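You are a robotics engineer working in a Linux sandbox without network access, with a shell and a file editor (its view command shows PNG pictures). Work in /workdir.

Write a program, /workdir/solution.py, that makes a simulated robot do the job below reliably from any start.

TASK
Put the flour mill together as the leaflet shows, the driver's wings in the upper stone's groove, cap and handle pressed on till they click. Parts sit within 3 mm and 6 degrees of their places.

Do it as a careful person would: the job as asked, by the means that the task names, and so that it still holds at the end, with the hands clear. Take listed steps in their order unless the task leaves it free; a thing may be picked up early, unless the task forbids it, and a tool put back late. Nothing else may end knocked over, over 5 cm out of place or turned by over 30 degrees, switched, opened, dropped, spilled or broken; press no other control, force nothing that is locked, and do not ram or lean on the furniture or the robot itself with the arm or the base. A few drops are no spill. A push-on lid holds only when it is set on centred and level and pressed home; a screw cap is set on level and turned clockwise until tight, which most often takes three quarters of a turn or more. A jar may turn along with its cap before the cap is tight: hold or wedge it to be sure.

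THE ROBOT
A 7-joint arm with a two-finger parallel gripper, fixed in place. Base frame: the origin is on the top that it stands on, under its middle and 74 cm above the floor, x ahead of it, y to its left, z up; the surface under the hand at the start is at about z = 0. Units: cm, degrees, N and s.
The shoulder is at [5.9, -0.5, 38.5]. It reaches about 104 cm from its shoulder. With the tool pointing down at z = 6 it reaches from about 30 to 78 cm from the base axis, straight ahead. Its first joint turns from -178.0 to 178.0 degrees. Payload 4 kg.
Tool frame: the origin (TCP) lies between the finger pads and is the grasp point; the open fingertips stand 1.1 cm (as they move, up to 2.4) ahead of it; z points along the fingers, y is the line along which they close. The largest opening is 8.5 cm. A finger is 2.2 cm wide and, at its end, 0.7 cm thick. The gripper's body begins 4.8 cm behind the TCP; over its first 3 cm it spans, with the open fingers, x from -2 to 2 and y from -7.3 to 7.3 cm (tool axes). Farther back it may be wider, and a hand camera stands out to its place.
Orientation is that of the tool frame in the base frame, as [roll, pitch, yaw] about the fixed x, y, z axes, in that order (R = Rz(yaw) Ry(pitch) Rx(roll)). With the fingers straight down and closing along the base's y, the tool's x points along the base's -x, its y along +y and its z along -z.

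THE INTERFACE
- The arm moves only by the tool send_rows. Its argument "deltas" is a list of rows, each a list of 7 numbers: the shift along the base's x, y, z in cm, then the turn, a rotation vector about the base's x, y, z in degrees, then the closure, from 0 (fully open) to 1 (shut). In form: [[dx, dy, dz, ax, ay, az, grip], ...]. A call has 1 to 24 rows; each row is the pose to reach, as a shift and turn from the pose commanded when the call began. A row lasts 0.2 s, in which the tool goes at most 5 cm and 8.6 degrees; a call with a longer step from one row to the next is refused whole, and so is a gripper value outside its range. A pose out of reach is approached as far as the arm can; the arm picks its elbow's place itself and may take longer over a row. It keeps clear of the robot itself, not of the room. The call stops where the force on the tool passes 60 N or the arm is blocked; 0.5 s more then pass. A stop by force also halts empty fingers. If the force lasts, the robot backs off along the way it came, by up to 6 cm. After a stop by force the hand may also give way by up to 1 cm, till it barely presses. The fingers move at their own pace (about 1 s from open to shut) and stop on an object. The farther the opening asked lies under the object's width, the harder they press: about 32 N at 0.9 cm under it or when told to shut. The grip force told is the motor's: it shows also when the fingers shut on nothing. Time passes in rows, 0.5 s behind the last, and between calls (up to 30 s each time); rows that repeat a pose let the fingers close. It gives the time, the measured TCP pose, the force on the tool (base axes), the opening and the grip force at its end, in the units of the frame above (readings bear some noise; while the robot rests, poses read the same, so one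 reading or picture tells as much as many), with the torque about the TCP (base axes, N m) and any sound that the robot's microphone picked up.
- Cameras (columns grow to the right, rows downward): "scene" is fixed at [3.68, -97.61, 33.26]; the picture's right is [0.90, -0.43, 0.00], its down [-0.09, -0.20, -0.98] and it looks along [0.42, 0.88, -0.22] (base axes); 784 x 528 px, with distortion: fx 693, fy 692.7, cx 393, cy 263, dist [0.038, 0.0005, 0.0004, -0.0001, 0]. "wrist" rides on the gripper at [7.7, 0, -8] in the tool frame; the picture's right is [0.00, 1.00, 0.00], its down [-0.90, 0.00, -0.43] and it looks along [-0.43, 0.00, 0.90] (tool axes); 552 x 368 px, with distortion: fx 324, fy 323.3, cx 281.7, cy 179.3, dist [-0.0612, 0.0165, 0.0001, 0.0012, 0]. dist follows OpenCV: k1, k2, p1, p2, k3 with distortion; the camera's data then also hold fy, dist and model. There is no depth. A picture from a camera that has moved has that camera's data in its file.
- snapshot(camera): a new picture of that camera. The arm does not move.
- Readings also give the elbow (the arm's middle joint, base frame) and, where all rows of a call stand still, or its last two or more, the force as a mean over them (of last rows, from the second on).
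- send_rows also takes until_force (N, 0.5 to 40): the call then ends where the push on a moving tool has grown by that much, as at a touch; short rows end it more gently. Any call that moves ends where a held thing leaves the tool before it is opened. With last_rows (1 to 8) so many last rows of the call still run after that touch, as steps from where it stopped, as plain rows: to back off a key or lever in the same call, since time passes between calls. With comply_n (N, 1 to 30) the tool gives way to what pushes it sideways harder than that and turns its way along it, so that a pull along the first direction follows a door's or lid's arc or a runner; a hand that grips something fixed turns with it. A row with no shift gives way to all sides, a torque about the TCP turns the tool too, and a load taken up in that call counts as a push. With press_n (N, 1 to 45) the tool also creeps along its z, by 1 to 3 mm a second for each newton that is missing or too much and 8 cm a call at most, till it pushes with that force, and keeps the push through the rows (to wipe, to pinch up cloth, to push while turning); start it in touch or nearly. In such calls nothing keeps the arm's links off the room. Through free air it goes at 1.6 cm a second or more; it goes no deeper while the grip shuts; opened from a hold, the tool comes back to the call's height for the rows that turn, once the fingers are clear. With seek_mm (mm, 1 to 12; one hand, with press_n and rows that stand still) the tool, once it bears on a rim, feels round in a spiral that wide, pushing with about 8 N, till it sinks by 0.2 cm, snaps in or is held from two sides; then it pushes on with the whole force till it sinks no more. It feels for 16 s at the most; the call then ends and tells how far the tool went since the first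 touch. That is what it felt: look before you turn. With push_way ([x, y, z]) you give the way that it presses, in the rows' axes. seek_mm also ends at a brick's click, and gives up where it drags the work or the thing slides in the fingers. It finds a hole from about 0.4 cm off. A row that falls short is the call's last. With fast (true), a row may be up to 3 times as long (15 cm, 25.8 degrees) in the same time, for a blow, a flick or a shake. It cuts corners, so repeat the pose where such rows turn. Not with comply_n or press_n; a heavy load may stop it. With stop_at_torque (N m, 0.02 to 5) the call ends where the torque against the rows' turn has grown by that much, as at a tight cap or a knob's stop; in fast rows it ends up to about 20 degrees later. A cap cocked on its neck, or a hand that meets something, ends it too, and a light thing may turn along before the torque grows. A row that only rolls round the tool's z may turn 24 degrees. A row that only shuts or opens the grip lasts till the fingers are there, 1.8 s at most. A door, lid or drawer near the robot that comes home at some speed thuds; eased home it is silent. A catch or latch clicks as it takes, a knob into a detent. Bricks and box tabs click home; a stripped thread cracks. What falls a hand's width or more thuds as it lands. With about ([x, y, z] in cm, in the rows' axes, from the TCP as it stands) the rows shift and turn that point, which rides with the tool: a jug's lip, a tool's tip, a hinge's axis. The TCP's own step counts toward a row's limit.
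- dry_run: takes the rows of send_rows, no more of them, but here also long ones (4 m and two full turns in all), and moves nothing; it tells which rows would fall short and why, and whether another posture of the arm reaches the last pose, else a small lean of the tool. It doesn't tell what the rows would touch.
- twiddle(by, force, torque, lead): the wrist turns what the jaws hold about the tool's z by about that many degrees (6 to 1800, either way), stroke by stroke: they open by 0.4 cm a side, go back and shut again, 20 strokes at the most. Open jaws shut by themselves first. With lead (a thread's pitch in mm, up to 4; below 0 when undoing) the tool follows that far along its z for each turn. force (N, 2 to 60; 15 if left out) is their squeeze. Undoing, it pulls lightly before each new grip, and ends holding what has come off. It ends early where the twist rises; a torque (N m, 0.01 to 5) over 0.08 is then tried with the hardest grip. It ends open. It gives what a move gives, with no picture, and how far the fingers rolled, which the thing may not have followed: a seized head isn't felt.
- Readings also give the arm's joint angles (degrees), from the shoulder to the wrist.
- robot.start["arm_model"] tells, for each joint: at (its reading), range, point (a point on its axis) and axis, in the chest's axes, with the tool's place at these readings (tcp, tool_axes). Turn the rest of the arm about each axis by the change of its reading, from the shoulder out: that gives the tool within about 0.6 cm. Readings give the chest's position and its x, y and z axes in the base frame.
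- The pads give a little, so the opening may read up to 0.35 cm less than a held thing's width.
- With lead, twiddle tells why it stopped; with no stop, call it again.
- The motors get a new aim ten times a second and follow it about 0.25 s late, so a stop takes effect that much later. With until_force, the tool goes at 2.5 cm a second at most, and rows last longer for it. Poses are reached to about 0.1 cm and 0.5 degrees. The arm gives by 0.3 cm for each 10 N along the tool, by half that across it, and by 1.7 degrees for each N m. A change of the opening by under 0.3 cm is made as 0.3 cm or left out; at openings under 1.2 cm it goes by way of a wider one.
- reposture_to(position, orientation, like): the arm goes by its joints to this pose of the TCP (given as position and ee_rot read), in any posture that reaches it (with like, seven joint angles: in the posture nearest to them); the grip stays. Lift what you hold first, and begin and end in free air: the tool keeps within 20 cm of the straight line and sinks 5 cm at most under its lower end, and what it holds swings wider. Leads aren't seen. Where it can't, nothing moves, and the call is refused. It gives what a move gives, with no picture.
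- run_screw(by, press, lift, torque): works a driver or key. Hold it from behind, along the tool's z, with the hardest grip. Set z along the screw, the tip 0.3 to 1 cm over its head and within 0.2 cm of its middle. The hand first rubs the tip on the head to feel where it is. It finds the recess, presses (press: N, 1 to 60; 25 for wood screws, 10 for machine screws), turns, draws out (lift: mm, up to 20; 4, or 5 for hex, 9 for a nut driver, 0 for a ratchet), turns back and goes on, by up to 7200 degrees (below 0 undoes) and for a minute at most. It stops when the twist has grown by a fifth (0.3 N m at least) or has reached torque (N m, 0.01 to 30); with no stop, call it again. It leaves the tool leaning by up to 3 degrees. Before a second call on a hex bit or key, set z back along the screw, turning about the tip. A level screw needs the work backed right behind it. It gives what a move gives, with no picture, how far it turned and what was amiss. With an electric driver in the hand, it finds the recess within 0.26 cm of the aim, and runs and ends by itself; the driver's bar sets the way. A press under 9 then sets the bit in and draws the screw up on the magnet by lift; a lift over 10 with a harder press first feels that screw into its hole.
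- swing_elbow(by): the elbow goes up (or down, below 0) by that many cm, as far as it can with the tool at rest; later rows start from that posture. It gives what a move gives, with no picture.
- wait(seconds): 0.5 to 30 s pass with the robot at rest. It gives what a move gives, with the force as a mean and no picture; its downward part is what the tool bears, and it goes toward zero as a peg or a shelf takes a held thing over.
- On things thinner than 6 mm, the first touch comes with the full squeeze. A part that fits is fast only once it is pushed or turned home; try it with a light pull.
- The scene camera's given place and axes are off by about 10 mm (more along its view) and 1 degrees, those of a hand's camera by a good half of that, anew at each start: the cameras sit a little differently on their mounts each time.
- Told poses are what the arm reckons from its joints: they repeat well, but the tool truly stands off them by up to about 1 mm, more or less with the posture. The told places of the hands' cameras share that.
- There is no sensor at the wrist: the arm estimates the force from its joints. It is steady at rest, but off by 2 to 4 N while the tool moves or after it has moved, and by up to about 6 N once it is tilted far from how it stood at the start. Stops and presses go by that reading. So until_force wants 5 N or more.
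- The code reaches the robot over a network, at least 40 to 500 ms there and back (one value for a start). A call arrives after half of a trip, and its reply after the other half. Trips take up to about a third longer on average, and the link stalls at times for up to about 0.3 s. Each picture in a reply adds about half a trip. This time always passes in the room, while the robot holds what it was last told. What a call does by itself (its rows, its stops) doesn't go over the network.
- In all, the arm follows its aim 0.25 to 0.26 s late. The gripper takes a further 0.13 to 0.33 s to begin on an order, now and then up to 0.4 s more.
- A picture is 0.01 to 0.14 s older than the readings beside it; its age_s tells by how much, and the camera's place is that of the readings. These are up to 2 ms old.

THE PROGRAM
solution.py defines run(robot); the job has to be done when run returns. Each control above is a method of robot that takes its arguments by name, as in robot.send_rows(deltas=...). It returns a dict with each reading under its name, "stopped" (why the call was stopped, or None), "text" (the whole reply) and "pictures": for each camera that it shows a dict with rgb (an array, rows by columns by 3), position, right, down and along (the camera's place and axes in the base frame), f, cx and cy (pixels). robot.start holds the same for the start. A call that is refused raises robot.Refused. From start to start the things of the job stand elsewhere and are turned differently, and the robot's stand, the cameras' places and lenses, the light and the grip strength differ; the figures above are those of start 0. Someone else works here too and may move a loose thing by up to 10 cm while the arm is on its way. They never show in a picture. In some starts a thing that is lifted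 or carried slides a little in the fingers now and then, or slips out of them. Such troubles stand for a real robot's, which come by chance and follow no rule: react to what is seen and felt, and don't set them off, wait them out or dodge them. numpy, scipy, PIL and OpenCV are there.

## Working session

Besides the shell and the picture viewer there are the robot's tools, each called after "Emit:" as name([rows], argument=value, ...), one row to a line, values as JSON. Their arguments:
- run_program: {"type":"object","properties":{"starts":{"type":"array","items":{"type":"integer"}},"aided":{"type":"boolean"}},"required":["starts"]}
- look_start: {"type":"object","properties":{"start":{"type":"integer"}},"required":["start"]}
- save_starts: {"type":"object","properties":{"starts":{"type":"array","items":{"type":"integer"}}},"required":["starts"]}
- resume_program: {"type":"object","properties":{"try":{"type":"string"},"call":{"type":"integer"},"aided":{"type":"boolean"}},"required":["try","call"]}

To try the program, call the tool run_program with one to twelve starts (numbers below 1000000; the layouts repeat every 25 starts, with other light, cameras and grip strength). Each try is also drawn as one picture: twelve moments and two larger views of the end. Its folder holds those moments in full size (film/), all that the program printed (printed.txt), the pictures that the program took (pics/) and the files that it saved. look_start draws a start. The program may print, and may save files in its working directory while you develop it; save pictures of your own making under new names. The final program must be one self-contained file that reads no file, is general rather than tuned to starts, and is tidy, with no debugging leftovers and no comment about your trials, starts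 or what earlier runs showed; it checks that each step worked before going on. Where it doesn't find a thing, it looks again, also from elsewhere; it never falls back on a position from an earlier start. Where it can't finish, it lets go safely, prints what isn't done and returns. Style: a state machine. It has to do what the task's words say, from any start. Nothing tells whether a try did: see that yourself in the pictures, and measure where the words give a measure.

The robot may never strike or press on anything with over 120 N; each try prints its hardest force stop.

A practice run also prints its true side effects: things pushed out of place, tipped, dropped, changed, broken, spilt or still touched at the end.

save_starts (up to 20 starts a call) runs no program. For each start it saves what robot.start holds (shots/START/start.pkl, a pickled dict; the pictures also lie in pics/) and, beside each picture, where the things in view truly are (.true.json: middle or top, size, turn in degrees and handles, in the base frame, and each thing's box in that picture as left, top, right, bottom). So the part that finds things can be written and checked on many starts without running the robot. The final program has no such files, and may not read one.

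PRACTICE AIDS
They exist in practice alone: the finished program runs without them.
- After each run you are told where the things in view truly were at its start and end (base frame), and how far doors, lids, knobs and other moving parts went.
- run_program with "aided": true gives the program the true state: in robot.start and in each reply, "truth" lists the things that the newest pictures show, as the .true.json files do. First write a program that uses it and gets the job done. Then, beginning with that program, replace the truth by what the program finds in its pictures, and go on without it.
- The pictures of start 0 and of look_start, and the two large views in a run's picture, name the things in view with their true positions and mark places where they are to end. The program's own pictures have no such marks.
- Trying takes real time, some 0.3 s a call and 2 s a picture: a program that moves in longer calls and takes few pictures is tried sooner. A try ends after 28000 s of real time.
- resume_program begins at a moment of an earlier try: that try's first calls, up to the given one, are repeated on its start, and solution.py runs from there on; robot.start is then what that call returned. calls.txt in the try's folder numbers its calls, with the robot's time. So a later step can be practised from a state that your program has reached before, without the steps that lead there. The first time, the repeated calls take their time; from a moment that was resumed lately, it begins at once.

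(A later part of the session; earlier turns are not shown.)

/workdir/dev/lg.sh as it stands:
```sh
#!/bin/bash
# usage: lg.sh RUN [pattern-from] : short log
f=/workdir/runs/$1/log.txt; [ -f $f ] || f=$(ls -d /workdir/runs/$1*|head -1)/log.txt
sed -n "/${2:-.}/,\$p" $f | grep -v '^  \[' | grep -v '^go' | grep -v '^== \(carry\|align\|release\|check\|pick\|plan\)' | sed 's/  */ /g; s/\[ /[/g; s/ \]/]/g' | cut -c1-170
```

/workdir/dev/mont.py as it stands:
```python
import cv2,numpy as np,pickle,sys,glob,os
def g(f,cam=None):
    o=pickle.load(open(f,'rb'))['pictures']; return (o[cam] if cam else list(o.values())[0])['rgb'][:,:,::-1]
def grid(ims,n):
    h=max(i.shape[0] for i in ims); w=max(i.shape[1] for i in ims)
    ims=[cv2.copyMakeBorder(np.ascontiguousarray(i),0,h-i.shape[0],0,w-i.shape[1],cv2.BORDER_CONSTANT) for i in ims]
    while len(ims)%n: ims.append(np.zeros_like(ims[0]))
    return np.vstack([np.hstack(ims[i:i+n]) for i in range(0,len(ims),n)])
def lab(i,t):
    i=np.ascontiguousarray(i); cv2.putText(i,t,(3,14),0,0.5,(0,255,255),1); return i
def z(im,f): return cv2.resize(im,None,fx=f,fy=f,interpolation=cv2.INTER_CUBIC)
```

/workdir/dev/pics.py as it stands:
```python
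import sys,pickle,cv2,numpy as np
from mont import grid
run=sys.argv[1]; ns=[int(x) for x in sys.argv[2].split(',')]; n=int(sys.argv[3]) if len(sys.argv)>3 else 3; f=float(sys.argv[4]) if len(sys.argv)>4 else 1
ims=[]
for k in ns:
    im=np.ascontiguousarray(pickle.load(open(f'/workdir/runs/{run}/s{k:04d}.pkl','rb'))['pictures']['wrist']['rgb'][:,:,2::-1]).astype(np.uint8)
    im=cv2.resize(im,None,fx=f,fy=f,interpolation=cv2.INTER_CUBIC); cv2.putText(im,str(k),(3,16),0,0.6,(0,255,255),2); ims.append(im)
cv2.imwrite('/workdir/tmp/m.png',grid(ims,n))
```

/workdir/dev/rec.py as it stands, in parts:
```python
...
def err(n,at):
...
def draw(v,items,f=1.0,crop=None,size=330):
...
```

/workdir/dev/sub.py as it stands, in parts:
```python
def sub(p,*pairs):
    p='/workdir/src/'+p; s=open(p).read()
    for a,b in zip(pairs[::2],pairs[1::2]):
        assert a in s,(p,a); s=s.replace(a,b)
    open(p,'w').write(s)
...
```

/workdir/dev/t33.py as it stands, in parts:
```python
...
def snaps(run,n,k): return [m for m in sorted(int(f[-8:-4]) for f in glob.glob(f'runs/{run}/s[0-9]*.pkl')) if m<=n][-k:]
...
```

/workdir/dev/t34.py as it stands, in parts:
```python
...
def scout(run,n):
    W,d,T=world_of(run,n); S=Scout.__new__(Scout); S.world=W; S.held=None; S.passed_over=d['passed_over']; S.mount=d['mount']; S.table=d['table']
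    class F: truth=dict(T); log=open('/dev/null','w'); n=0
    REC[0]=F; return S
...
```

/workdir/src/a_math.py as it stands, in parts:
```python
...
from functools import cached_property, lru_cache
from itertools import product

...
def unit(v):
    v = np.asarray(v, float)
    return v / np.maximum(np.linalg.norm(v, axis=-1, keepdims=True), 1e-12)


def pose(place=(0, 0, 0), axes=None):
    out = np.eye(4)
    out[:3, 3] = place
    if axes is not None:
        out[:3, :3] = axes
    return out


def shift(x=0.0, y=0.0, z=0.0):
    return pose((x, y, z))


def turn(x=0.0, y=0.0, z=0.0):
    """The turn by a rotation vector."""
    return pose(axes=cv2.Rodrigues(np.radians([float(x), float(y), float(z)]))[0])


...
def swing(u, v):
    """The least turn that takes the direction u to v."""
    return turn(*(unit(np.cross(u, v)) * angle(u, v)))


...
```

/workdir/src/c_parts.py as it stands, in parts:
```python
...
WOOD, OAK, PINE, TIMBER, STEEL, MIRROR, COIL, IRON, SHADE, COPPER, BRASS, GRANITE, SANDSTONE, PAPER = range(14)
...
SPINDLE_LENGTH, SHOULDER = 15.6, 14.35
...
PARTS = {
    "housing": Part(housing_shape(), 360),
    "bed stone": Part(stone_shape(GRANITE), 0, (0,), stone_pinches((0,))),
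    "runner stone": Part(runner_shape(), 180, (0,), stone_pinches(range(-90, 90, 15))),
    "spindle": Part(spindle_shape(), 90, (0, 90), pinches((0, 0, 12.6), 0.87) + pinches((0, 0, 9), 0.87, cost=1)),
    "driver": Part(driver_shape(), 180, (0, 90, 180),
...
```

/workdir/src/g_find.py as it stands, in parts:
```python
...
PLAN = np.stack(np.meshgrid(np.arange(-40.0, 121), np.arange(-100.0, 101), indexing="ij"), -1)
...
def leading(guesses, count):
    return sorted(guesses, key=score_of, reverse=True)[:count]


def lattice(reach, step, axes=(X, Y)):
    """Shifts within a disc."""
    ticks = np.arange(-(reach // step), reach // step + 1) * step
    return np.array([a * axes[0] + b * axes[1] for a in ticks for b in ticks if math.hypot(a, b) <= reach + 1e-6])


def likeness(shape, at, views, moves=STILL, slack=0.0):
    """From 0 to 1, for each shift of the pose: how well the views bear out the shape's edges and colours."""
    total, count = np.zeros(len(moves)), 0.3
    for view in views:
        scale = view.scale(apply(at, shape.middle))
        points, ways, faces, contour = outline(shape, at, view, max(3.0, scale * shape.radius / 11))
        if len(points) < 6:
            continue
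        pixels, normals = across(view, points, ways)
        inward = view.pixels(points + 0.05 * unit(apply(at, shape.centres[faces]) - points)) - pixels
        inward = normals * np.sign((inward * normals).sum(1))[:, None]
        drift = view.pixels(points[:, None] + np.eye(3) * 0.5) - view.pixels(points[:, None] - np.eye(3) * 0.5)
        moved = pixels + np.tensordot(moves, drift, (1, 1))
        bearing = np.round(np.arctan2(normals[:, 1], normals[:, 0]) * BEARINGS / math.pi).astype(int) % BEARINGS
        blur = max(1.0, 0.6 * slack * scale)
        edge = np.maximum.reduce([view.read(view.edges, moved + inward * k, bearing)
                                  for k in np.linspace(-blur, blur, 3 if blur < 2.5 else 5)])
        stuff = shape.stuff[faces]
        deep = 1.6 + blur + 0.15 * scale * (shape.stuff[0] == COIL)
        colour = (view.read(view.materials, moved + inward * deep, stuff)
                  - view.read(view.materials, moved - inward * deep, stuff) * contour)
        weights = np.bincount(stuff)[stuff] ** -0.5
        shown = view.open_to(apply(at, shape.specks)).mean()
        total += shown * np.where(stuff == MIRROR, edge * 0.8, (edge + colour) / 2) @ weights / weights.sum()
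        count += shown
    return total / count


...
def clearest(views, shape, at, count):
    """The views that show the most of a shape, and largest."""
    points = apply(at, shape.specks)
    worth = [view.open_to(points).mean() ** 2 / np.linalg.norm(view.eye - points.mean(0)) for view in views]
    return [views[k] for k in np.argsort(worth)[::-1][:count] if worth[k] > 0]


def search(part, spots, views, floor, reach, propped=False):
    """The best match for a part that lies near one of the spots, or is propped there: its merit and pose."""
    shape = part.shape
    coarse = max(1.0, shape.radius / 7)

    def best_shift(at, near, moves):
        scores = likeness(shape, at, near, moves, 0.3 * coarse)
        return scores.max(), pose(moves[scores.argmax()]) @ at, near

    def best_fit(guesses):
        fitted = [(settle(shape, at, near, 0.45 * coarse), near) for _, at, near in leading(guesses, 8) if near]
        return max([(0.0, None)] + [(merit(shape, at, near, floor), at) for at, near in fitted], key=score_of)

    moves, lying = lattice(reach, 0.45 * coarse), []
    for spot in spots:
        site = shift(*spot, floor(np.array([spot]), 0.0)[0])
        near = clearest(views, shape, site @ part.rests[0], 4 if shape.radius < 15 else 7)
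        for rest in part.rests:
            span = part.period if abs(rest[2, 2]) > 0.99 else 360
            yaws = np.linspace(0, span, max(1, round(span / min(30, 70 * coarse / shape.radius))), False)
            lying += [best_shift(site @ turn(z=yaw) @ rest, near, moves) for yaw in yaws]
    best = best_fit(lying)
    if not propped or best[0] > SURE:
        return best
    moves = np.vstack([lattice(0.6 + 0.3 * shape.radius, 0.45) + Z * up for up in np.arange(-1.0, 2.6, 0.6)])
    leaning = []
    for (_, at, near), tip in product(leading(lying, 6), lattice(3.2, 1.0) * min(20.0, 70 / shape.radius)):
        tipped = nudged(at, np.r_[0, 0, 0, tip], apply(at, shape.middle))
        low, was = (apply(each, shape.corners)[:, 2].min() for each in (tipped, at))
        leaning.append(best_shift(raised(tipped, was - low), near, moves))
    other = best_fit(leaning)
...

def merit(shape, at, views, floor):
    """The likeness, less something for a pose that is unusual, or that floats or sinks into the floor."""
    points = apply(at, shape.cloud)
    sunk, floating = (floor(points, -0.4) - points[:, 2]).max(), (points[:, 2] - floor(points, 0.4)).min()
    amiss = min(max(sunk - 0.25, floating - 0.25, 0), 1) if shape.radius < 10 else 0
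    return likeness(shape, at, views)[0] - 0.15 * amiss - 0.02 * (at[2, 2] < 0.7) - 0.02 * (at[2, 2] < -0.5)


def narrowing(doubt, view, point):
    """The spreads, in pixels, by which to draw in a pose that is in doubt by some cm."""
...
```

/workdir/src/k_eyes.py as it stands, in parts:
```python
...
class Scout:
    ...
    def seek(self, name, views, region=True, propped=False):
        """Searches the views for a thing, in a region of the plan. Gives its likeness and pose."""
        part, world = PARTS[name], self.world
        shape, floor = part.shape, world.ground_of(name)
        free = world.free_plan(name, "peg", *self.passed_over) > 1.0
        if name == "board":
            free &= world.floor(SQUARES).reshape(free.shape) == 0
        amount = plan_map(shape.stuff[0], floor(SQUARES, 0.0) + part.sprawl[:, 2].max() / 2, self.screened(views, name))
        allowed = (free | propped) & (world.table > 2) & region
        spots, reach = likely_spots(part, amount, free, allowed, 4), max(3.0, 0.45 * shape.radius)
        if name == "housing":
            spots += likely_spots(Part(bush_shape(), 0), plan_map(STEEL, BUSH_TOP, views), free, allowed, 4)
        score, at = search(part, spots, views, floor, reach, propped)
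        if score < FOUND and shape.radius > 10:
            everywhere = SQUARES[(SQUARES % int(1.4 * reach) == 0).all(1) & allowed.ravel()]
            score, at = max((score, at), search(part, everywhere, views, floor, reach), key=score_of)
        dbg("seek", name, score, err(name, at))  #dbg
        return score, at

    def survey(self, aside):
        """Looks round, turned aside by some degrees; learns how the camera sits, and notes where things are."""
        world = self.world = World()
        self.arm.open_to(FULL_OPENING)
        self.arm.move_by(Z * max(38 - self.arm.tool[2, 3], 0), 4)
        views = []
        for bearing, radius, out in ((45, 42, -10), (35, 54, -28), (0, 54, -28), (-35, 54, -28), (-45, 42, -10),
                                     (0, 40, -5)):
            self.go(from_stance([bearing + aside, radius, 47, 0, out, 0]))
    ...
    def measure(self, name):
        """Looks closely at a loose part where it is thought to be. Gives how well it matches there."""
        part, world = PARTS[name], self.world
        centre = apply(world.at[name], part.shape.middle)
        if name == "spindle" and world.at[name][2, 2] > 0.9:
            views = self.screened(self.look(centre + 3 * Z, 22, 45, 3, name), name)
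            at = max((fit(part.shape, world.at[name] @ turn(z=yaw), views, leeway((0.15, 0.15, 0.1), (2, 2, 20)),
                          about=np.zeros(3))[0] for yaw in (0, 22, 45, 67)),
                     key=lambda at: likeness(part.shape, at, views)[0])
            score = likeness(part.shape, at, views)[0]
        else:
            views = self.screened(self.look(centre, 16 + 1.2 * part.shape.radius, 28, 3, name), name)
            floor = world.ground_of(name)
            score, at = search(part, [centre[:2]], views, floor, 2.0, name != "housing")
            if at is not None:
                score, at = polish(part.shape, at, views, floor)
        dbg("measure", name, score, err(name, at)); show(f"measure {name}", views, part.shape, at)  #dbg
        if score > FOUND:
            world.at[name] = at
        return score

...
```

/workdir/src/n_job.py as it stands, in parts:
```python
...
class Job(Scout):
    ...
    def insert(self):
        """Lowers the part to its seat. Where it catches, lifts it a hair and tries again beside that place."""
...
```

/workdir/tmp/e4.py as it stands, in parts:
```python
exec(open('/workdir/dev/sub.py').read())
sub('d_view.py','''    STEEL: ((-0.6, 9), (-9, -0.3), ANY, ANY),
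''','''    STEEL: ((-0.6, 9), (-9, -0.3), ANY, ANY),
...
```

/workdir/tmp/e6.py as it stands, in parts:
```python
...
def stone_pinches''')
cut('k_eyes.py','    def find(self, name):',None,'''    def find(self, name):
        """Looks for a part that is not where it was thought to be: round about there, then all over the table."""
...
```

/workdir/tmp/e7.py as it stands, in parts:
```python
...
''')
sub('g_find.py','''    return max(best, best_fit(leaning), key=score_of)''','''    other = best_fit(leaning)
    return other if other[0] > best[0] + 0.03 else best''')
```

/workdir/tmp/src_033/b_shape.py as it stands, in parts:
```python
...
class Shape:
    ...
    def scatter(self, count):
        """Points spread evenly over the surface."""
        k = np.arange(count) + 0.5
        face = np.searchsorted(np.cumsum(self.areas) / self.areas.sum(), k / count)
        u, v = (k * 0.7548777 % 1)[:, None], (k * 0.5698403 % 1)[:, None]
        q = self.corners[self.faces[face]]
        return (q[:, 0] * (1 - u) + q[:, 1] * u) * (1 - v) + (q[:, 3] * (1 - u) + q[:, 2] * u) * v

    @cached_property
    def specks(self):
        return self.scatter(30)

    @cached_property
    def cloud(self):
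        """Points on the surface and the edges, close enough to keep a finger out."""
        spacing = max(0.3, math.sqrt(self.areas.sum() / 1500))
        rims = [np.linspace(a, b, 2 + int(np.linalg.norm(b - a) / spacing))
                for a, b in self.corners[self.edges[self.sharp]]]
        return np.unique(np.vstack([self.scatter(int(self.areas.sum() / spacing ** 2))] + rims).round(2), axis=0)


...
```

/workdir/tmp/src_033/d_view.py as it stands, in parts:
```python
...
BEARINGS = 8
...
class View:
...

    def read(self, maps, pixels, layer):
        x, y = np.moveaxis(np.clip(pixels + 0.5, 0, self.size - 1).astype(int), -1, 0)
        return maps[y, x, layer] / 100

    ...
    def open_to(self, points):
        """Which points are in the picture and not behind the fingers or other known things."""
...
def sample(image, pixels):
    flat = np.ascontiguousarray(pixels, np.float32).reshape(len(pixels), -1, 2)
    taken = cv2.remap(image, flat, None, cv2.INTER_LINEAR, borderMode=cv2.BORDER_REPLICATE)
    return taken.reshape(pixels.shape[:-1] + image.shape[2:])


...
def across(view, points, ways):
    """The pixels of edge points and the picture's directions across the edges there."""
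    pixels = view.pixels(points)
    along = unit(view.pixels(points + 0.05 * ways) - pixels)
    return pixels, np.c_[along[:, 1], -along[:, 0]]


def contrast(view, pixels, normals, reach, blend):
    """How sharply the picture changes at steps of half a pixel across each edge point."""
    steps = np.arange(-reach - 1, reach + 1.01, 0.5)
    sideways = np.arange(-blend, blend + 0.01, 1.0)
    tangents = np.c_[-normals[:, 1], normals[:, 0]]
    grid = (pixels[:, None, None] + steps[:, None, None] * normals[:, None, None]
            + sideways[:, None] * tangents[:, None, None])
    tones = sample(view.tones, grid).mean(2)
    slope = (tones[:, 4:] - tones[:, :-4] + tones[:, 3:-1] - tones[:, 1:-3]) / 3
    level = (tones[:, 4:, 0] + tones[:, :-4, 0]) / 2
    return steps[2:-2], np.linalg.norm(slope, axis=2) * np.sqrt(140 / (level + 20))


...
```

```bash
cd /workdir && awk '/== locate runner/{c++} c>=1' runs/033_start24/log.txt | sed -n '/^measure runner stone.*\[-\?[0-9]/,$p' | grep -v 'snap\|wait sec\|\[time' | sed 's/  */ /g; s/the commanded pose.*//' | cut -c1-215 | sed -n '1,75p'
```

```text
measure runner stone 0.17 at [84.13 46.66 3.98] yaw 96.8 tilt 43.7
go [ 36.8 81.91 27.42 -2.25 -29.92 40.7 ] over 27.42 1
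 [159] 21x[-5.57,5.36,15.47,10.06,15.47,-54.56,0.0] p=[71.6,48.97,27.41] F=[-0.5,1.8,-1.1] w=8.52 q=[42,58,15,45,-13,48,46] 
go [ 25.13 84.22 26.36 18.72 -27.83 -22.63] over 26.36 1
 [162] 22x[10.61,-13.3,-1.08,37.19,34.75,-61.83,0.0] p=[82.18,35.68,26.32] F=[0.4,1.3,-1.0] w=8.52 q=[19,69,11,24,-35,65,-6] 
go [ 27.96 77.57 25.62 1.19 -14.95 -130.46] over 25.62 1
 [165] 16x[-3.89,0.39,-0.37,4.47,23.2,-46.98,0.0] p=[78.26,36.07,26.01] F=[0.5,1.3,-0.5] w=8.52 q=[26,66,22,27,-33,70,-64] 
 [166] 16x[-3.86,0.22,-0.37,2.68,13.84,-50.55,0.0] p=[74.45,36.32,25.7] F=[0.0,0.4,-0.8] w=8.52 q=[34,66,34,28,-35,76,-121] 
seek runner stone 0.57 at [87.74 44.05 1.03] yaw 21.2 tilt 0.6
go [ 29.3 87.7 11.52 -0.51 -30. 59.02] over 11.52 1
 [169] 16x[2.69,2.16,-4.7,-14.55,-13.99,60.57,0.0] p=[77.07,38.44,20.87] F=[0.2,0.5,-1.0] w=8.52 q=[34,69,26,30,-27,65,-59] 
 [170] 16x[2.66,2.2,-4.7,-19.29,-16.06,58.68,0.0] p=[79.73,40.66,16.22] F=[-0.3,1.7,-1.1] w=8.52 q=[33,73,19,29,-21,54,2] 
 [171] 16x[2.63,2.25,-4.7,-23.84,-18.13,56.34,0.0] p=[82.39,42.92,11.5] F=[-0.7,1.4,-1.6] w=8.52 q=[31,80,11,22,-12,47,62] 
go [ 27.59 88.11 11.76 0.38 -30. -44.27] over 11.76 1
 [174] 13x[0.82,-1.07,0.12,23.09,12.42,-45.45,0.0] p=[83.16,41.85,11.61] F=[-0.4,1.6,-0.7] w=8.52 q=[31,81,16,21,-18,49,12] 
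 [175] 13x[0.8,-1.09,0.12,23.1,12.43,-45.44,0.0] p=[83.98,40.8,11.74] F=[0.4,1.1,-1.7] w=8.52 q=[30,82,21,20,-24,50,-39] 
go [ 29.24 86.33 10.75 -15.48 -29.76 -120.92] over 10.75 1
 [178] 11x[-1.38,0.7,-0.51,11.52,3.59,-34.25,0.0] p=[82.61,41.43,11.25] F=[-0.6,0.9,-1.7] w=8.52 q=[37,80,30,26,-24,47,-81] 
 [179] 11x[-1.38,0.67,-0.51,13.75,-0.79,-33.62,0.0] p=[81.26,42.1,10.69] F=[-1.2,-0.1,-1.6] w=8.52 q=[44,82,44,29,-28,47,-124] 
 [180] swing_elbow by=1.67 p=[81.28,42.1,10.72] F=[-1.6,-0.1,-2.0] w=8.52 q=[41,81,29,28,-10,46,-129] 
measure runner stone 0.58 at [87.66 44. 1.17] yaw 21.2 tilt 0.0
== plan runner stone
plan 3.5 [-0.86 3.28 3.71] 1.57 [ 30.4 92.38 3.78 -7.18 -44.42 -9.19] 5.44 2.06 [ 45.22 49.58 12.15 31.74 31.9 135.17] 5.44 False
== pick runner stone
go [ 30.4 92.38 8.78 -7.18 -44.42 -9.19] over 11.78 3
 [183] 1x[0.0,0.0,1.03,0.0,0.0,0.0,0.0] p=[81.18,42.16,11.66] F=[-0.7,-0.2,-2.6] w=8.52 q=[41,80,29,28,-10,46,-129] 
 [184] 15x[2.19,2.3,0.0,-26.27,-8.51,47.46,0.0] p=[83.4,44.41,11.72] F=[-0.4,0.7,-2.5] w=8.52 q=[38,79,18,31,-1,35,-75] 
 [185] 15x[2.15,2.35,0.0,-29.26,-15.14,43.9,0.0] p=[85.6,46.67,11.7] F=[-1.2,0.5,-2.3] w=8.52 q=[34,81,6,30,11,26,-23] 
 [186] 2x[0.0,0.0,-3.0,-0.0,0.0,-0.0,0.0] p=[85.62,46.79,8.79] F=[-1.2,1.4,-0.7] w=8.52 q=[35,84,6,28,11,24,-24] 
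 [187] 3x[0.0,0.0,0.0,0.0,0.0,0.0,0.36] p=[85.61,46.78,8.75] F=[-0.9,1.6,-0.9] w=5.4 q=[35,84,6,28,11,24,-24] ['mean force: [-1.04,1.59,-0.88]']
before pick [0.45] [ 0.02 -0. 0. -0. 0.01 0.01]
 [190] 3x[-0.01,-0.05,-2.01,0.05,-0.07,0.13,0.36] until_force=12 p=[85.55,46.7,6.68] F=[-1.3,1.2,-1.5] w=5.4 q=[34,86,7,28,11,22,-24] 
 [191] 11x[-0.0,0.0,-3.0,0.0,0.0,0.0,0.36] until_force=9 p=[85.55,46.77,3.78] F=[-1.8,1.4,-1.9] w=5.4 q=[34,90,7,25,11,22,-25] 
 [192] 3x[0.0,0.0,0.0,0.0,0.0,0.0,1.0] p=[85.59,46.78,3.9] F=[-0.4,2.2,0.0] w=3.28 q=[34,90,7,25,11,22,-25] ['mean force: [-1.1,1.76,-1.17]']
gripped 3.28 3.44 [-0.02 0.07 0.14]
 [193] 11x[0.0,-0.0,6.0,0.0,0.0,0.0,1.0] p=[84.59,46.12,6.0] F=[-0.4,1.6,-4.2] w=3.28 q=[34,85,6,30,11,24,-23] stopped in row 11: the arm was blocked; 
== carry runner stone
go [ 45.15 49.64 15.57 31.7 31.94 135.23] over 18.0 3
 [194] 7x[0.0,0.0,12.0,0.0,-0.0,0.0,1.0] p=[82.67,44.77,9.77] F=[-1.5,1.4,-5.6] w=3.28 q=[34,79,4,35,10,30,-20] stopped in row 7: the arm was blocked; 
!! setback carry stopped on the way: stopped in row 7: the arm was blocked; 
== recover runner stone
 [195] 10x[0.0,0.0,5.82,0.0,0.0,0.0,1.0] until_force=15 p=[83.01,45.08,17.14] F=[-0.6,1.1,-5.9] w=3.28 q=[34,73,3,35,10,35,-18] ['stops so far: 2']
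== put_back runner stone
== carry runner stone
go [ 30.41 92.3 7.2 -7.19 -44.42 -9.19] over 15.59 3
 [196] 4x[2.93,1.95,-5.39,3.64,-6.08,-0.19,1.0] p=[85.47,46.66,9.8] F=[-1.1,1.5,-6.5] w=3.28 q=[35,83,6,30,10,24,-22] ['stops so far: 2']
 [197] 2x[0.0,0.0,-3.0,-0.0,0.0,-0.0,1.0] p=[85.44,46.62,6.86] F=[-1.1,2.2,-5.3] w=3.28 q=[35,86,7,28,10,23,-23] ['stops so far: 2']
== align runner stone
held 0.41 [-0.01 -0.07 -0.14 1.93 -3.2 -2.41] at [86.76 43.44 1.69] yaw 19.0 tilt 1.8
 [200] 3x[0.89,0.53,0.81,-0.7,1.68,2.17,1.0] p=[86.53,47.28,8.35] F=[-1.4,1.3,-5.0] w=3.28 q=[33,89,2,16,9,33,-16] ['stops so far: 2']
held 0.5 [-0.01 -0.07 -0.09 1.28 -0.78 1.06] at [87.97 44.2 3. ] yaw 21.8 tilt 2.0
 [203] 5x[-0.21,-0.08,-1.18,-1.69,1.14,-0.64,1.0] until_force=7.0 p=[85.32,46.71,4.23] F=[-1.5,2.0,-4.1] w=3.28 q=[33,95,3,8,9,39,-16] stopped in row 5: the arm was blocked; 
== insert runner stone
 [204] 7x[0.44,0.22,-0.96,0.32,-0.29,-0.25,1.0] until_force=7.0 p=[85.64,46.79,4.1] F=[-0.5,0.0,-2.6] w=3.24 q=[33,98,8,1,5,42,-16] stopped in row 6: the force on the tool changed by as much as was asked; 
 descend False -0.12 [0. 0. 0. 0. 0. 0.] [-0.5 0. -2.6] 0
== release runner stone
 [205] 3x[0.0,0.0,0.0,0.0,0.0,0.0,0.36] p=[85.64,46.79,4.09] F=[-1.6,0.0,-1.6] w=5.4 q=[33,98,8,1,5,42,-16] ['mean force: [-1.57,0.03,-1.8]','stops so far: 3']
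 [206] 7x[-0.07,0.17,5.0,0.11,-0.16,0.04,0.36] p=[85.62,46.9,8.95] F=[-2.3,0.5,-1.4] w=5.4 q=[34,88,8,15,5,38,-16] ['stops so far: 3']
 [207] 3x[0.0,0.0,0.0,0.0,0.0,0.0,0.0] p=[85.58,46.93,9.1] F=[-1.5,0.6,-1.9] w=8.52 q=[34,88,8,15,5,37,-16] ['mean force: [-1.72,0.59,-1.69]','stops so far: 3']
== locate runner stone
!! untangle [34.2, 88.0, 7.9, 15.4, 4.8, 37.4, -16.4]
 [208] 10x[0.0,0.0,27.86,3.21,-5.4,0.9,0.0] until_force=20 p=[85.58,46.98,36.85] F=[-0.8,1.5,-2.5] w=8.52 q=[34,68,6,14,4,52,-12] ['stops so far: 3']
go [ 30.59 50. 37. -0. -33. -6.75] over 37.0 1
 [209] 23x[-36.49,-21.57,0.0,-1.59,14.16,1.73,0.0] p=[49.15,25.41,36.93] F=[-0.7,1.1,-2.2] w=8.52 q=[31,9,0,114,2,23,-9] ['stops so far: 3']
 [210] reposture_to position=[49.04,25.45,37.0] orientation=[-175.64,-32.74,22.56] like=[30.59,9.21,0.0,113.65,0.0,24.14,-6.75] p=[49.08,25.48,37.01] F=[-1.0,1.5,-2.3] w=8.52 q=[30,9,-1,114,1,24,-8] ['stops so far: 
go [ 48.19 57.57 23.06 0. 0. -13.78] over 23.06 1
 [211] 14x[-4.7,17.43,-13.95,-19.23,26.82,10.55,0.0] p=[44.36,42.9,23.01] F=[-0.6,0.4,-0.4] w=8.52 q=[46,45,-4,73,3,62,-15] ['stops so far: 3']
go [55.21 51.01 23.06 0. 0. 99.2 ] over 23.06 1
 [214] 14x[-4.75,-0.31,-0.01,-0.07,-0.14,59.9,0.0] p=[39.59,42.62,22.97] F=[0.5,-0.4,-1.5] w=8.52 q=[41,42,-19,80,15,60,32] ['stops so far: 3']
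 [215] 14x[-4.56,-0.72,-0.01,-0.07,-0.06,59.9,0.0] p=[35.04,41.78,23.01] F=[0.2,-0.2,-1.5] w=8.52 q=[35,42,-35,88,27,59,78] ['stops so far: 3']
 [216] swing_elbow by=2.08 p=[35.02,41.86,23.03] F=[0.8,-0.6,-0.3] w=8.52 q=[46,38,-14,88,11,55,90] ['stops so far: 3']
go [ 44.79 48.78 23.06 0. 0. -130.38] over 23.06 1
 [219] 14x[1.55,-1.8,0.0,0.06,-0.06,-60.01,0.0] p=[36.56,40.01,23.0] F=[-0.2,0.0,-0.5] w=8.52 q=[54,36,2,90,-1,54,43] ['stops so far: 3']
 [220] 14x[1.45,-1.86,0.0,0.05,-0.04,-60.01,0.0] p=[38.04,38.16,23.02] F=[0.2,-0.4,0.4] w=8.52 q=[60,36,17,91,-12,54,-5] ['stops so far: 3']
 [221] 14x[1.34,-1.91,0.0,0.04,-0.02,-60.01,0.0] p=[39.38,36.21,22.99] F=[-0.4,0.0,-0.6] w=8.52 q=[68,38,33,93,-24,56,-52] ['stops so far: 3']
```

```bash
cd /workdir && dev/lg.sh 033_start19 '== locate runner' | grep -n 'spindle' | head -24; grep -n 'snap' runs/033_start19/log.txt | awk -F'[][]' '$2>197 && $2<235{printf "%s ",$2}'; python dev/pics.py 033_start19 $(grep 'snap' runs/033_start19/log.txt | awk -F'[][]' '$2>197{print $2}' | head -9 | paste -sd,) 3 1
```

```text
2:measure spindle 0.42 at [60.58 26.51 8.73] yaw 47.9 tilt 0.2
7:== recover spindle
8:== locate spindle
9:measure spindle 0.2 at [54.15 4.19 7.79] yaw 74.1 tilt 1.0
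10:seek spindle 0.35 at [51.75 -3.69 7.48] yaw 153.4 tilt 109.9
11:measure spindle 0.35 at [52.58 -1.34 6.3] yaw -21.0 tilt 74.0
12:seek spindle 0.28 at [54.9 5.22 8.81] yaw 69.5 tilt 1.5
13:measure spindle 0.12 at [54.84 5.27 8.85] yaw 115.8 tilt 1.2
14:seek spindle 0.19 at [45.17 -2.31 17.69] yaw 65.5 tilt 25.5
15:seek spindle 0.38 at [81.36 44.95 0.6] yaw 43.9 tilt 86.6
16:measure spindle 0.34 at [80.91 45.44 0.44] yaw 45.5 tilt 88.7
17:seek spindle 0.35 at [63.28 -22.25 0.35] yaw -44.6 tilt 91.8
18:measure spindle 0.24 at [62.61 -23.01 -0.11] yaw -44.6 tilt 90.1
19:seek spindle 0.43 at [86.09 40.07 0.82] yaw 44.9 tilt 90.0
20:measure spindle 0.31 at [85.06 41.59 -0.07] yaw 45.3 tilt 90.0
22:== recover spindle
23:== locate spindle
24:seek spindle 0.37 at [82.79 43.53 0.64] yaw -136.3 tilt 95.3
25:measure spindle 0.33 at [81.63 44.81 0.34] yaw 45.1 tilt 88.2
26:seek spindle 0.39 at [81.36 44.97 0.68] yaw -136.6 tilt 93.6
27:measure spindle 0.29 at [82.03 44.63 -0.17] yaw 45.1 tilt 92.2
28:seek spindle 0.35 at [77.55 49.14 0.34] yaw 45.2 tilt 88.4
29:measure spindle 0.37 at [77.67 48.56 0.51] yaw 45.2 tilt 89.1
30:== make_room spindle
203 206 209 212 216 220 223 227 232 Traceback (most recent call last):
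  File "/workdir/dev/pics.py", line 3, in <module>
    run=sys.argv[1]; ns=[int(x) for x in sys.argv[2].split(',')]; n=int(sys.argv[3]) if len(sys.argv)>3 else 3; f=float(sys.argv[4]) if len(sys.argv)>4 else 1
                         ~~~^^^
ValueError: invalid literal for int() with base 10: 'time'
```

View /workdir/tmp/m.png

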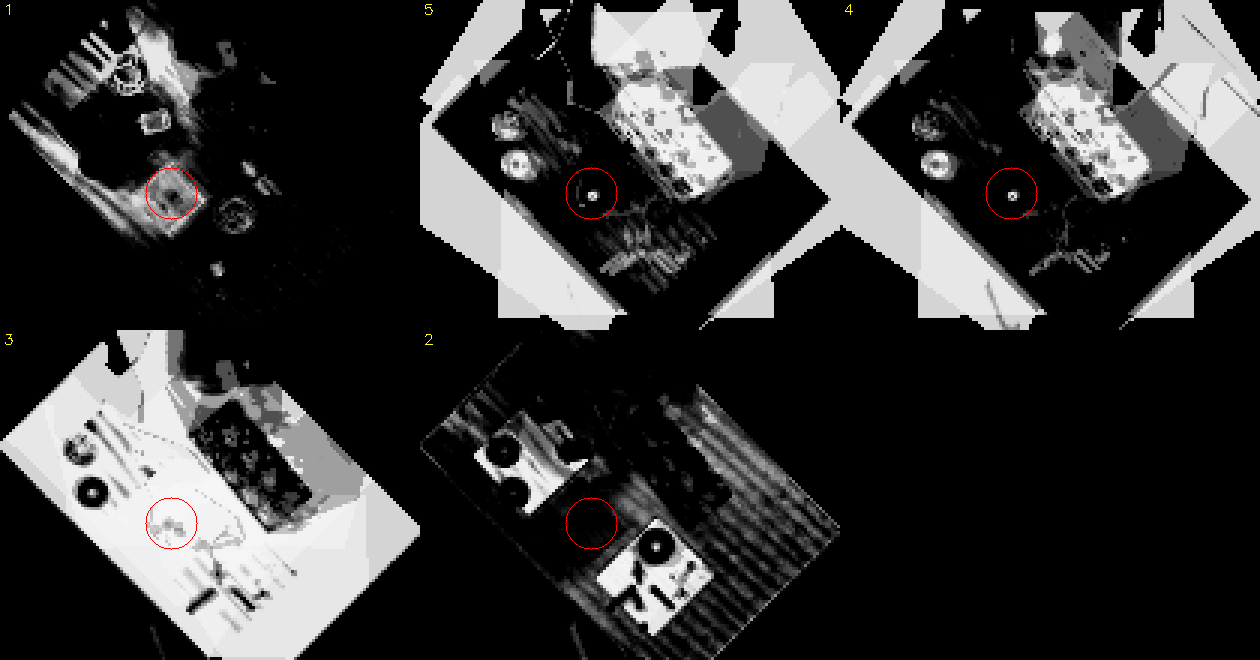

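```bash
cd /workdir && python dev/pics.py 033_start19 203,206,209,212,216,220,223,227,232 3 0.9
```

```text
(no output)
```

View /workdir/tmp/m.png

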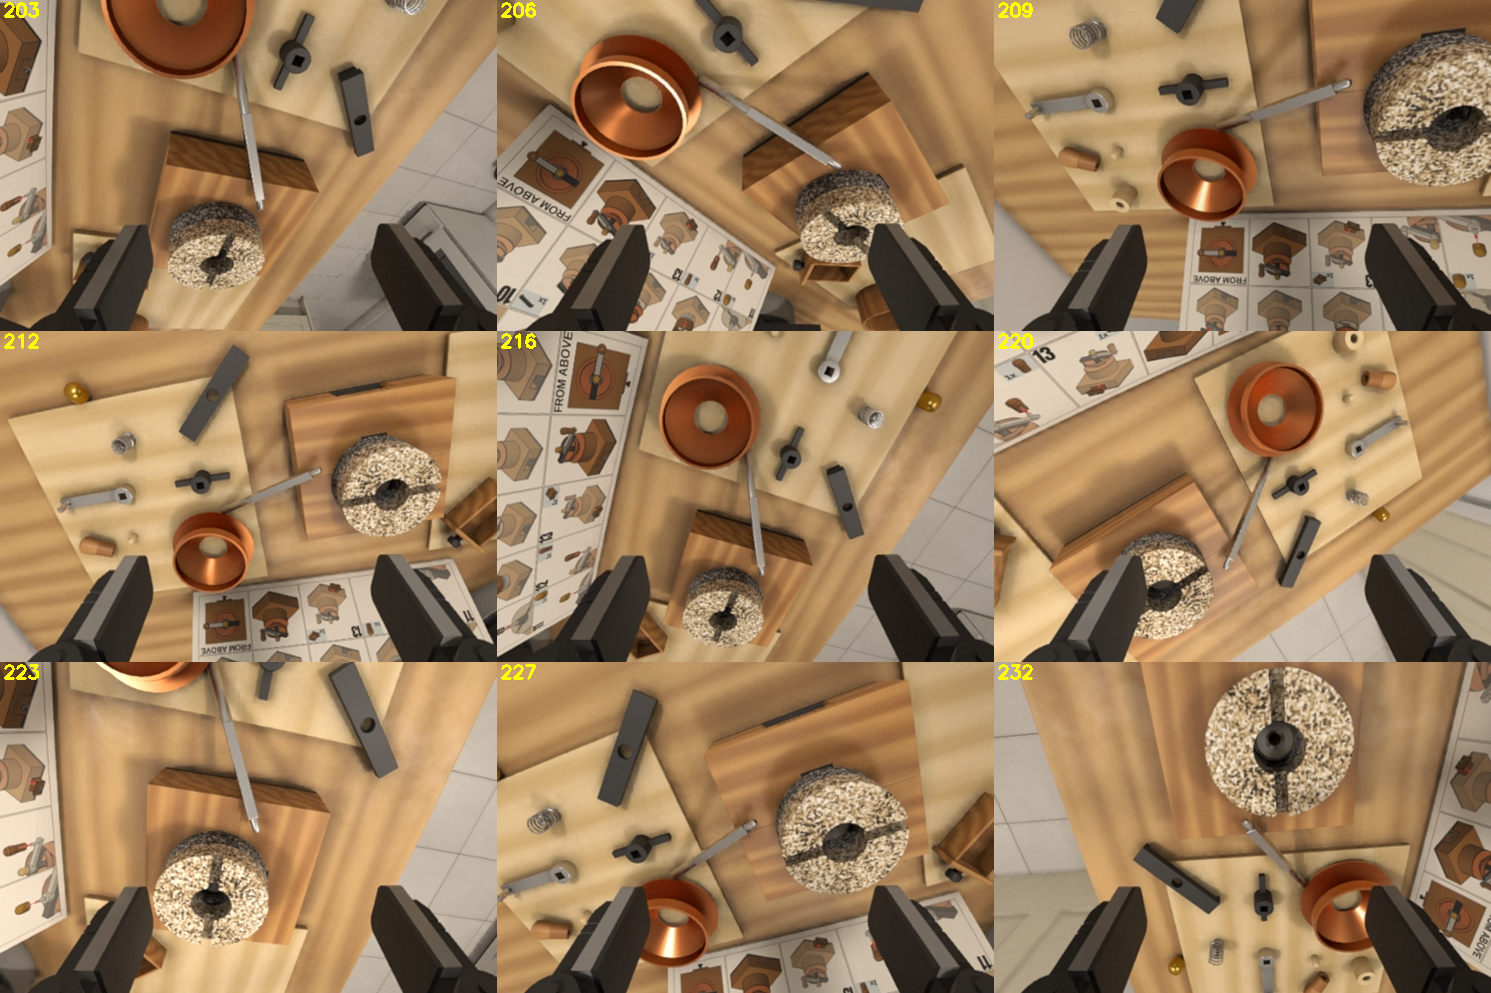

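```bash
cd /workdir && python -c "
import cv2; print(cv2.__version__, cv2.createLineSegmentDetector())"; cat src/a_math.py | sed -n '1,104p' | grep -v '^$' | sed -n '14,90p'; grep -n 'def \|class ' src/b_shape.py; cat dev/t34.py
```

```text
4.12.0 < cv2.LineSegmentDetector 0x7f13adf58c10>
from scipy.linalg import block_diag
from scipy.spatial.transform import Rotation
# ----------------------------------------------------------------------------
# Poses: 4 x 4 matrices, in cm and degrees
# ----------------------------------------------------------------------------
X, Y, Z = np.eye(3)
def unit(v):
    v = np.asarray(v, float)
    return v / np.maximum(np.linalg.norm(v, axis=-1, keepdims=True), 1e-12)
def pose(place=(0, 0, 0), axes=None):
    out = np.eye(4)
    out[:3, 3] = place
    if axes is not None:
        out[:3, :3] = axes
    return out
def shift(x=0.0, y=0.0, z=0.0):
    return pose((x, y, z))
def turn(x=0.0, y=0.0, z=0.0):
    """The turn by a rotation vector."""
    return pose(axes=cv2.Rodrigues(np.radians([float(x), float(y), float(z)]))[0])
def inverse(a):
    return pose(-a[:3, :3].T @ a[:3, 3], a[:3, :3].T)
def apply(a, points):
    return np.asarray(points, float) @ a[:3, :3].T + a[:3, 3]
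def rotvec(a):
    return Rotation.from_matrix(a[:3, :3]).as_rotvec(degrees=True)
def nudged(a, step, about=None):
    """The pose a, turned by step[3:] about a point (its origin) and shifted by step[:3]."""
    about = a[:3, 3] if about is None else np.asarray(about, float)
    return pose(about + step[:3]) @ turn(*step[3:]) @ pose(-about) @ a
def change(a, b):
    """The step that takes the pose a to the pose b."""
    return np.r_[b[:3, 3] - a[:3, 3], rotvec(b @ inverse(a))]
def angle(u, v):
    return math.degrees(math.acos(max(-1.0, min(1.0, np.dot(u, v) / math.sqrt(np.dot(u, u) * np.dot(v, v) + 1e-24)))))
def heading(v):
    return math.degrees(math.atan2(v[1], v[0]))
def wrap(degrees, period=360.0):
    return (degrees + period / 2) % period - period / 2
def swing(u, v):
    """The least turn that takes the direction u to v."""
    return turn(*(unit(np.cross(u, v)) * angle(u, v)))
def apart(a, b):
    """How far two poses are from each other, with ten degrees for a centimetre."""
    return np.linalg.norm(change(a, b) * (1, 1, 1, 0.1, 0.1, 0.1))
def between(a, b, share):
    return nudged(a, change(a, b) * share)
def raised(a, height):
    return shift(z=height) @ a
def on_table(a):
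    """The pose, stood level on the table."""
    return shift(*a[:2, 3]) @ turn(z=heading(a[:3, 0]))
7:class Shape:
10:    def __init__(self, corners, faces, stuff, edges, sides, marks):
25:    def __add__(self, other):
34:    def moved(self, by):
37:    def scatter(self, count):
46:    def specks(self):
50:    def cloud(self):
58:def sweep(outline, profile, stuff, plain=()):
73:def lathe(profile, stuff, count=32, plain=()):
79:def disc(radius, low, high, stuff):
83:def box(xs, ys, zs, stuff):
89:def both(size):
# offline seek / measure of dropped parts.  case = start:lastcall:name:m|s
exec(open('/workdir/dev/t33.py').read().split("if __name__")[0])
def scout(run,n):
    W,d,T=world_of(run,n); S=Scout.__new__(Scout); S.world=W; S.held=None; S.passed_over=d['passed_over']; S.mount=d['mount']; S.table=d['table']
    class F: truth=dict(T); log=open('/dev/null','w'); n=0
    REC[0]=F; return S
if __name__=='__main__':
  ims=[]
  for c in sys.argv[1:]:
    s,n,name,mode=c.split(':'); run=s if '_' in s else f'029_start{s}'; name=name.replace('_',' '); n=int(n); S=scout(run,n); W=S.world; vs=[V(run,m) for m in snaps(run,n,3)]; part=PARTS[name]
    for v in vs: REC[0].truth.update(v.truth)
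    last=W.at.pop(name,None); tc=np.array(REC[0].truth[TN[name]]['centre']); t0=time.time()
    if mode=='s': sc,at=S.seek(name,vs,np.linalg.norm(PLAN-tc[:2],axis=2)<20,True)
    else:
        S.screened(vs,name); fl=W.ground_of(name); sc,at=search(part,[tc[:2]+(0.8,-0.6)],vs,fl,2.0,True); sc,at=polish(part.shape,at,vs,fl)
    print(c,f'{sc:.2f} {time.time()-t0:.0f}s',err(name,at),flush=True)
    if at is not None: ims.append(draw(vs[-1],[(part.shape,at)],crop=0,size=300))
  cv2.imwrite(os.environ.get('OUT','tmp/m.png'),grid(ims,5))
```

```bash
cd /workdir && sed -n 1,15p src/a_math.py | cut -c1-130 && sed -n 44,57p src/b_shape.py && python - <<'E'
import sys; sys.path.insert(0,'dev')
from sub import *
sub('d_view.py','''    def read(self, maps, pixels, layer):
''','''    @cached_property
    def lines(self):
        """The rays through the two ends of each long, straight edge."""
        layers = np.clip([self.tones[..., 0], 1.5 * self.tones[..., 1] + 40], 0, 255).astype(np.uint8)
        found = [cv2.createLineSegmentDetector().detect(layer)[0] for layer in layers]
        ends = np.vstack([np.zeros((0, 1, 4))] + [each for each in found if each is not None]).reshape(-1, 2, 2)
        flat = (ends[np.linalg.norm(ends[:, 1] - ends[:, 0], axis=1) > 22] - self.centre) / self.focal
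        flat /= 1 + self.lens[0] * (flat ** 2).sum(2, keepdims=True)
        return unit(np.dstack([flat, np.ones(flat.shape[:2])])) @ self.camera[:3, :3].T

    def read(self, maps, pixels, layer):
''')
sub('d_view.py','''def contrast(view,''','''def bearings(normals):
    return np.round(np.arctan2(normals[:, 1], normals[:, 0]) * BEARINGS / math.pi).astype(int) % BEARINGS


def contrast(view,''')
sub('g_find.py','''        bearing = np.round(np.arctan2(normals[:, 1], normals[:, 0]) * BEARINGS / math.pi).astype(int) % BEARINGS
        blur = max(1.0, 0.6 * slack * scale)
        edge = np.maximum.reduce([view.read(view.edges, moved + inward * k, bearing)
''','''        blur = max(1.0, 0.6 * slack * scale)
        edge = np.maximum.reduce([view.read(view.edges, moved + inward * k, bearings(normals))
''','''def merit(shape, at, views, floor):
''','''def stretches(views):
    """The ends of the straight stretches over the table on which the edges in two views agree."""
    found = [np.zeros((0, 2, 3))]
    for one, two in combinations(views, 2):
        planes = unit(np.cross(two.lines[:, 0], two.lines[:, 1]))
        depths = (planes @ (two.eye - one.eye))[:, None] / (np.einsum("nek,mk->nme", one.lines, planes) + 1e-9)
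        ends = one.eye + depths[..., None] * one.lines[:, None]
        sides = np.einsum("nmek,mk->nme", np.cross(two.lines, (ends.mean(2) - two.eye)[:, :, None]), planes)
        length = np.linalg.norm(ends[:, :, 1] - ends[:, :, 0], axis=2)
        found.append(ends[(sides[..., 0] > 0) & (sides[..., 1] < 0) & (np.abs(length - 10) < 7)
                          & (np.abs(ends[..., 2] - 10) < 10.3).all(2) & (depths > 0).all(2)])
    return np.vstack(found)


def rod_poses(shape, ends, views):
    """Poses of a rod along those stretches that the views bear out best."""
    points = np.linspace(ends[:, 0], ends[:, 1], 8, axis=1).reshape(-1, 3)
    ways, support, count = unit(ends[:, 1] - ends[:, 0]), 0.0, 0.5
    for view in views:
        pixels, normals = across(view, points, ways.repeat(8, 0))
        edge = np.maximum.reduce([view.read(view.edges, pixels + normals * k, bearings(normals)) for k in (-2, 0, 2)])
        seen = view.open_to(points)
        support, count = support + (edge * seen).reshape(-1, 8).mean(1), count + seen.reshape(-1, 8).mean(1)
    worth, guesses = support / count, []
    while len(guesses) < 160 and worth.max(initial=0) > 0.3:
        middle, way = ends[worth.argmax()].mean(0), ways[worth.argmax()]
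        worth[(np.linalg.norm(np.cross(ends - middle, way), axis=2) < 0.7).all(1)] = 0
        for sign, roll in product((1, -1), (0, 45)):
            at = pose(middle) @ swing(Z, sign * way) @ turn(z=roll) @ pose(-shape.middle)
            moves = np.vstack([lattice(0.7, 0.3, at[:3, :2].T) + way * along for along in np.arange(-6, 6.1, 0.8)])
            scores = likeness(shape, at, clearest(views, shape, at, 4), moves, 0.25)
            guesses.append((scores.max(), pose(moves[scores.argmax()]) @ at))
    return [at for _, at in leading(guesses, 12)]


def merit(shape, at, views, floor):
''','''def search(part, spots, views, floor, reach, propped=False):
    """The best match for a part that lies near one of the spots, or is propped there: its merit and pose."""''',
'''def search(part, spots, views, floor, reach, propped=False, hints=()):
    """The best match for a part that lies or is propped near a spot, or is as hinted: its merit and pose."""''',
'''    best = best_fit(lying)
''','''    hinted = [best_fit([(0.0, at, clearest(views, shape, at, 4))]) for at in hints]
    best = max([best_fit(lying)] + hinted, key=score_of)
''','''    amiss = min(max(sunk - 0.25, floating - 0.25, 0), 1) if shape.radius < 10 else 0
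    return''','''    amiss = min(max(sunk - 0.25, floating - 0.25, 0), 1) if shape.radius < 10 else 0
    if shape.stuff[0] == MIRROR:
        beyond = max(likeness(shape, at @ shift(z=end * SPINDLE_LENGTH), views)[0] for end in (1, -1))
        amiss += 5 * max(beyond - 0.12, 0)
    return''')
sub('k_eyes.py','''        score, at = search(part, spots, views, floor, reach, propped)
''','''        hints = self.fallen_spindle(views, allowed) if name == "spindle" else []
        score, at = search(part, spots, views, floor, reach, propped, hints)
''','''    def survey(self, aside):''','''    def fallen_spindle(self, views, allowed):
        """Likely poses of the spindle, which may have come to lean at any slant."""
        ends = stretches(views)
        ends = ends[sample(allowed.astype(np.float32), ends.mean(1)[:, None, 1::-1] - PLAN[0, 0, ::-1])[:, 0] > 0.5]
        strange = KDTree(self.world.cloud("spindle")).query(ends)[0].max(1) > 1.0
        return rod_poses(PARTS["spindle"].shape, ends[strange], views)

    def survey(self, aside):''',
'''            score, at = search(part, [centre[:2]], views, floor, 2.0, name != "housing")
''','''            score, at = search(part, [centre[:2]], views, floor, 2.0, name != "housing", [world.at[name]])
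''')
sub('a_math.py','from itertools import product','from itertools import combinations, product','from scipy.spatial.transform','from scipy.spatial import KDTree\nfrom scipy.spatial.transform')
E
cat > dev/t44.py <<'E'
exec(open('/workdir/dev/t34.py').read().split("if __name__")[0])
ims=[]
for run,n,ns,c in (('033_start19',199,(212,216,220),(54,4)),('033_start19',199,(203,206,209),(54,4)),('033_start19',199,None,None),('029_start0',103,3,(56,-6))):
    S=scout(run,n); W=S.world
    if ns is None: ns=[k for k in snaps(run,240,40) if k>=250][:16]; print(ns)
    if ns==3: ns=snaps(run,n,3)
    vs=[V(run,m) for m in ns]; W.at.pop('spindle',None); t0=time.time()
    sc,at=S.seek('spindle',vs,np.linalg.norm(PLAN-c,axis=2)<20 if c else True,True)
    print(run,f'{sc:.2f} {time.time()-t0:.0f}s',err('spindle',at),flush=True)
    ims+=[draw(v,[(PARTS['spindle'].shape,at)],crop=0,size=330) for v in clearest(vs,PARTS['spindle'].shape,at,2)]
cv2.imwrite('tmp/m.png',grid(ims,4))
E
python dev/t44.py
```

```text
"""Puts the flour mill together.

The hand camera surveys the table, and is calibrated on the mill's housing. Each part is found by matching a model
of it to the edges and colours in the pictures. Then, in the leaflet's order, it is picked up, seen again between the
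fingers, lowered to its seat by feel, pressed home where it needs that, and checked by eye. The state machine is Job.
"""

import copy
import math
from collections import Counter, namedtuple
from contextlib import suppress
from functools import cached_property, lru_cache
from itertools import product

import cv2

    @cached_property
    def specks(self):
        return self.scatter(30)

    @cached_property
    def cloud(self):
        """Points on the surface and the edges, close enough to keep a finger out."""
        spacing = max(0.3, math.sqrt(self.areas.sum() / 1500))
        rims = [np.linspace(a, b, 2 + int(np.linalg.norm(b - a) / spacing))
                for a, b in self.corners[self.edges[self.sharp]]]
        return np.unique(np.vstack([self.scatter(int(self.areas.sum() / spacing ** 2))] + rims).round(2), axis=0)

Traceback (most recent call last):
  File "/workdir/dev/t44.py", line 1, in <module>
    exec(open('/workdir/dev/t34.py').read().split("if __name__")[0])
    ~~~~^^^^^^^^^^^^^^^^^^^^^^^^^^^^^^^^^^^^^^^^^^^^^^^^^^^^^^^^^^^^
  File "<string>", line 2
    exec(open('/workdir/dev/t33.py').read().split("
                                                  ^
SyntaxError: unterminated string literal (detected at line 2)
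```

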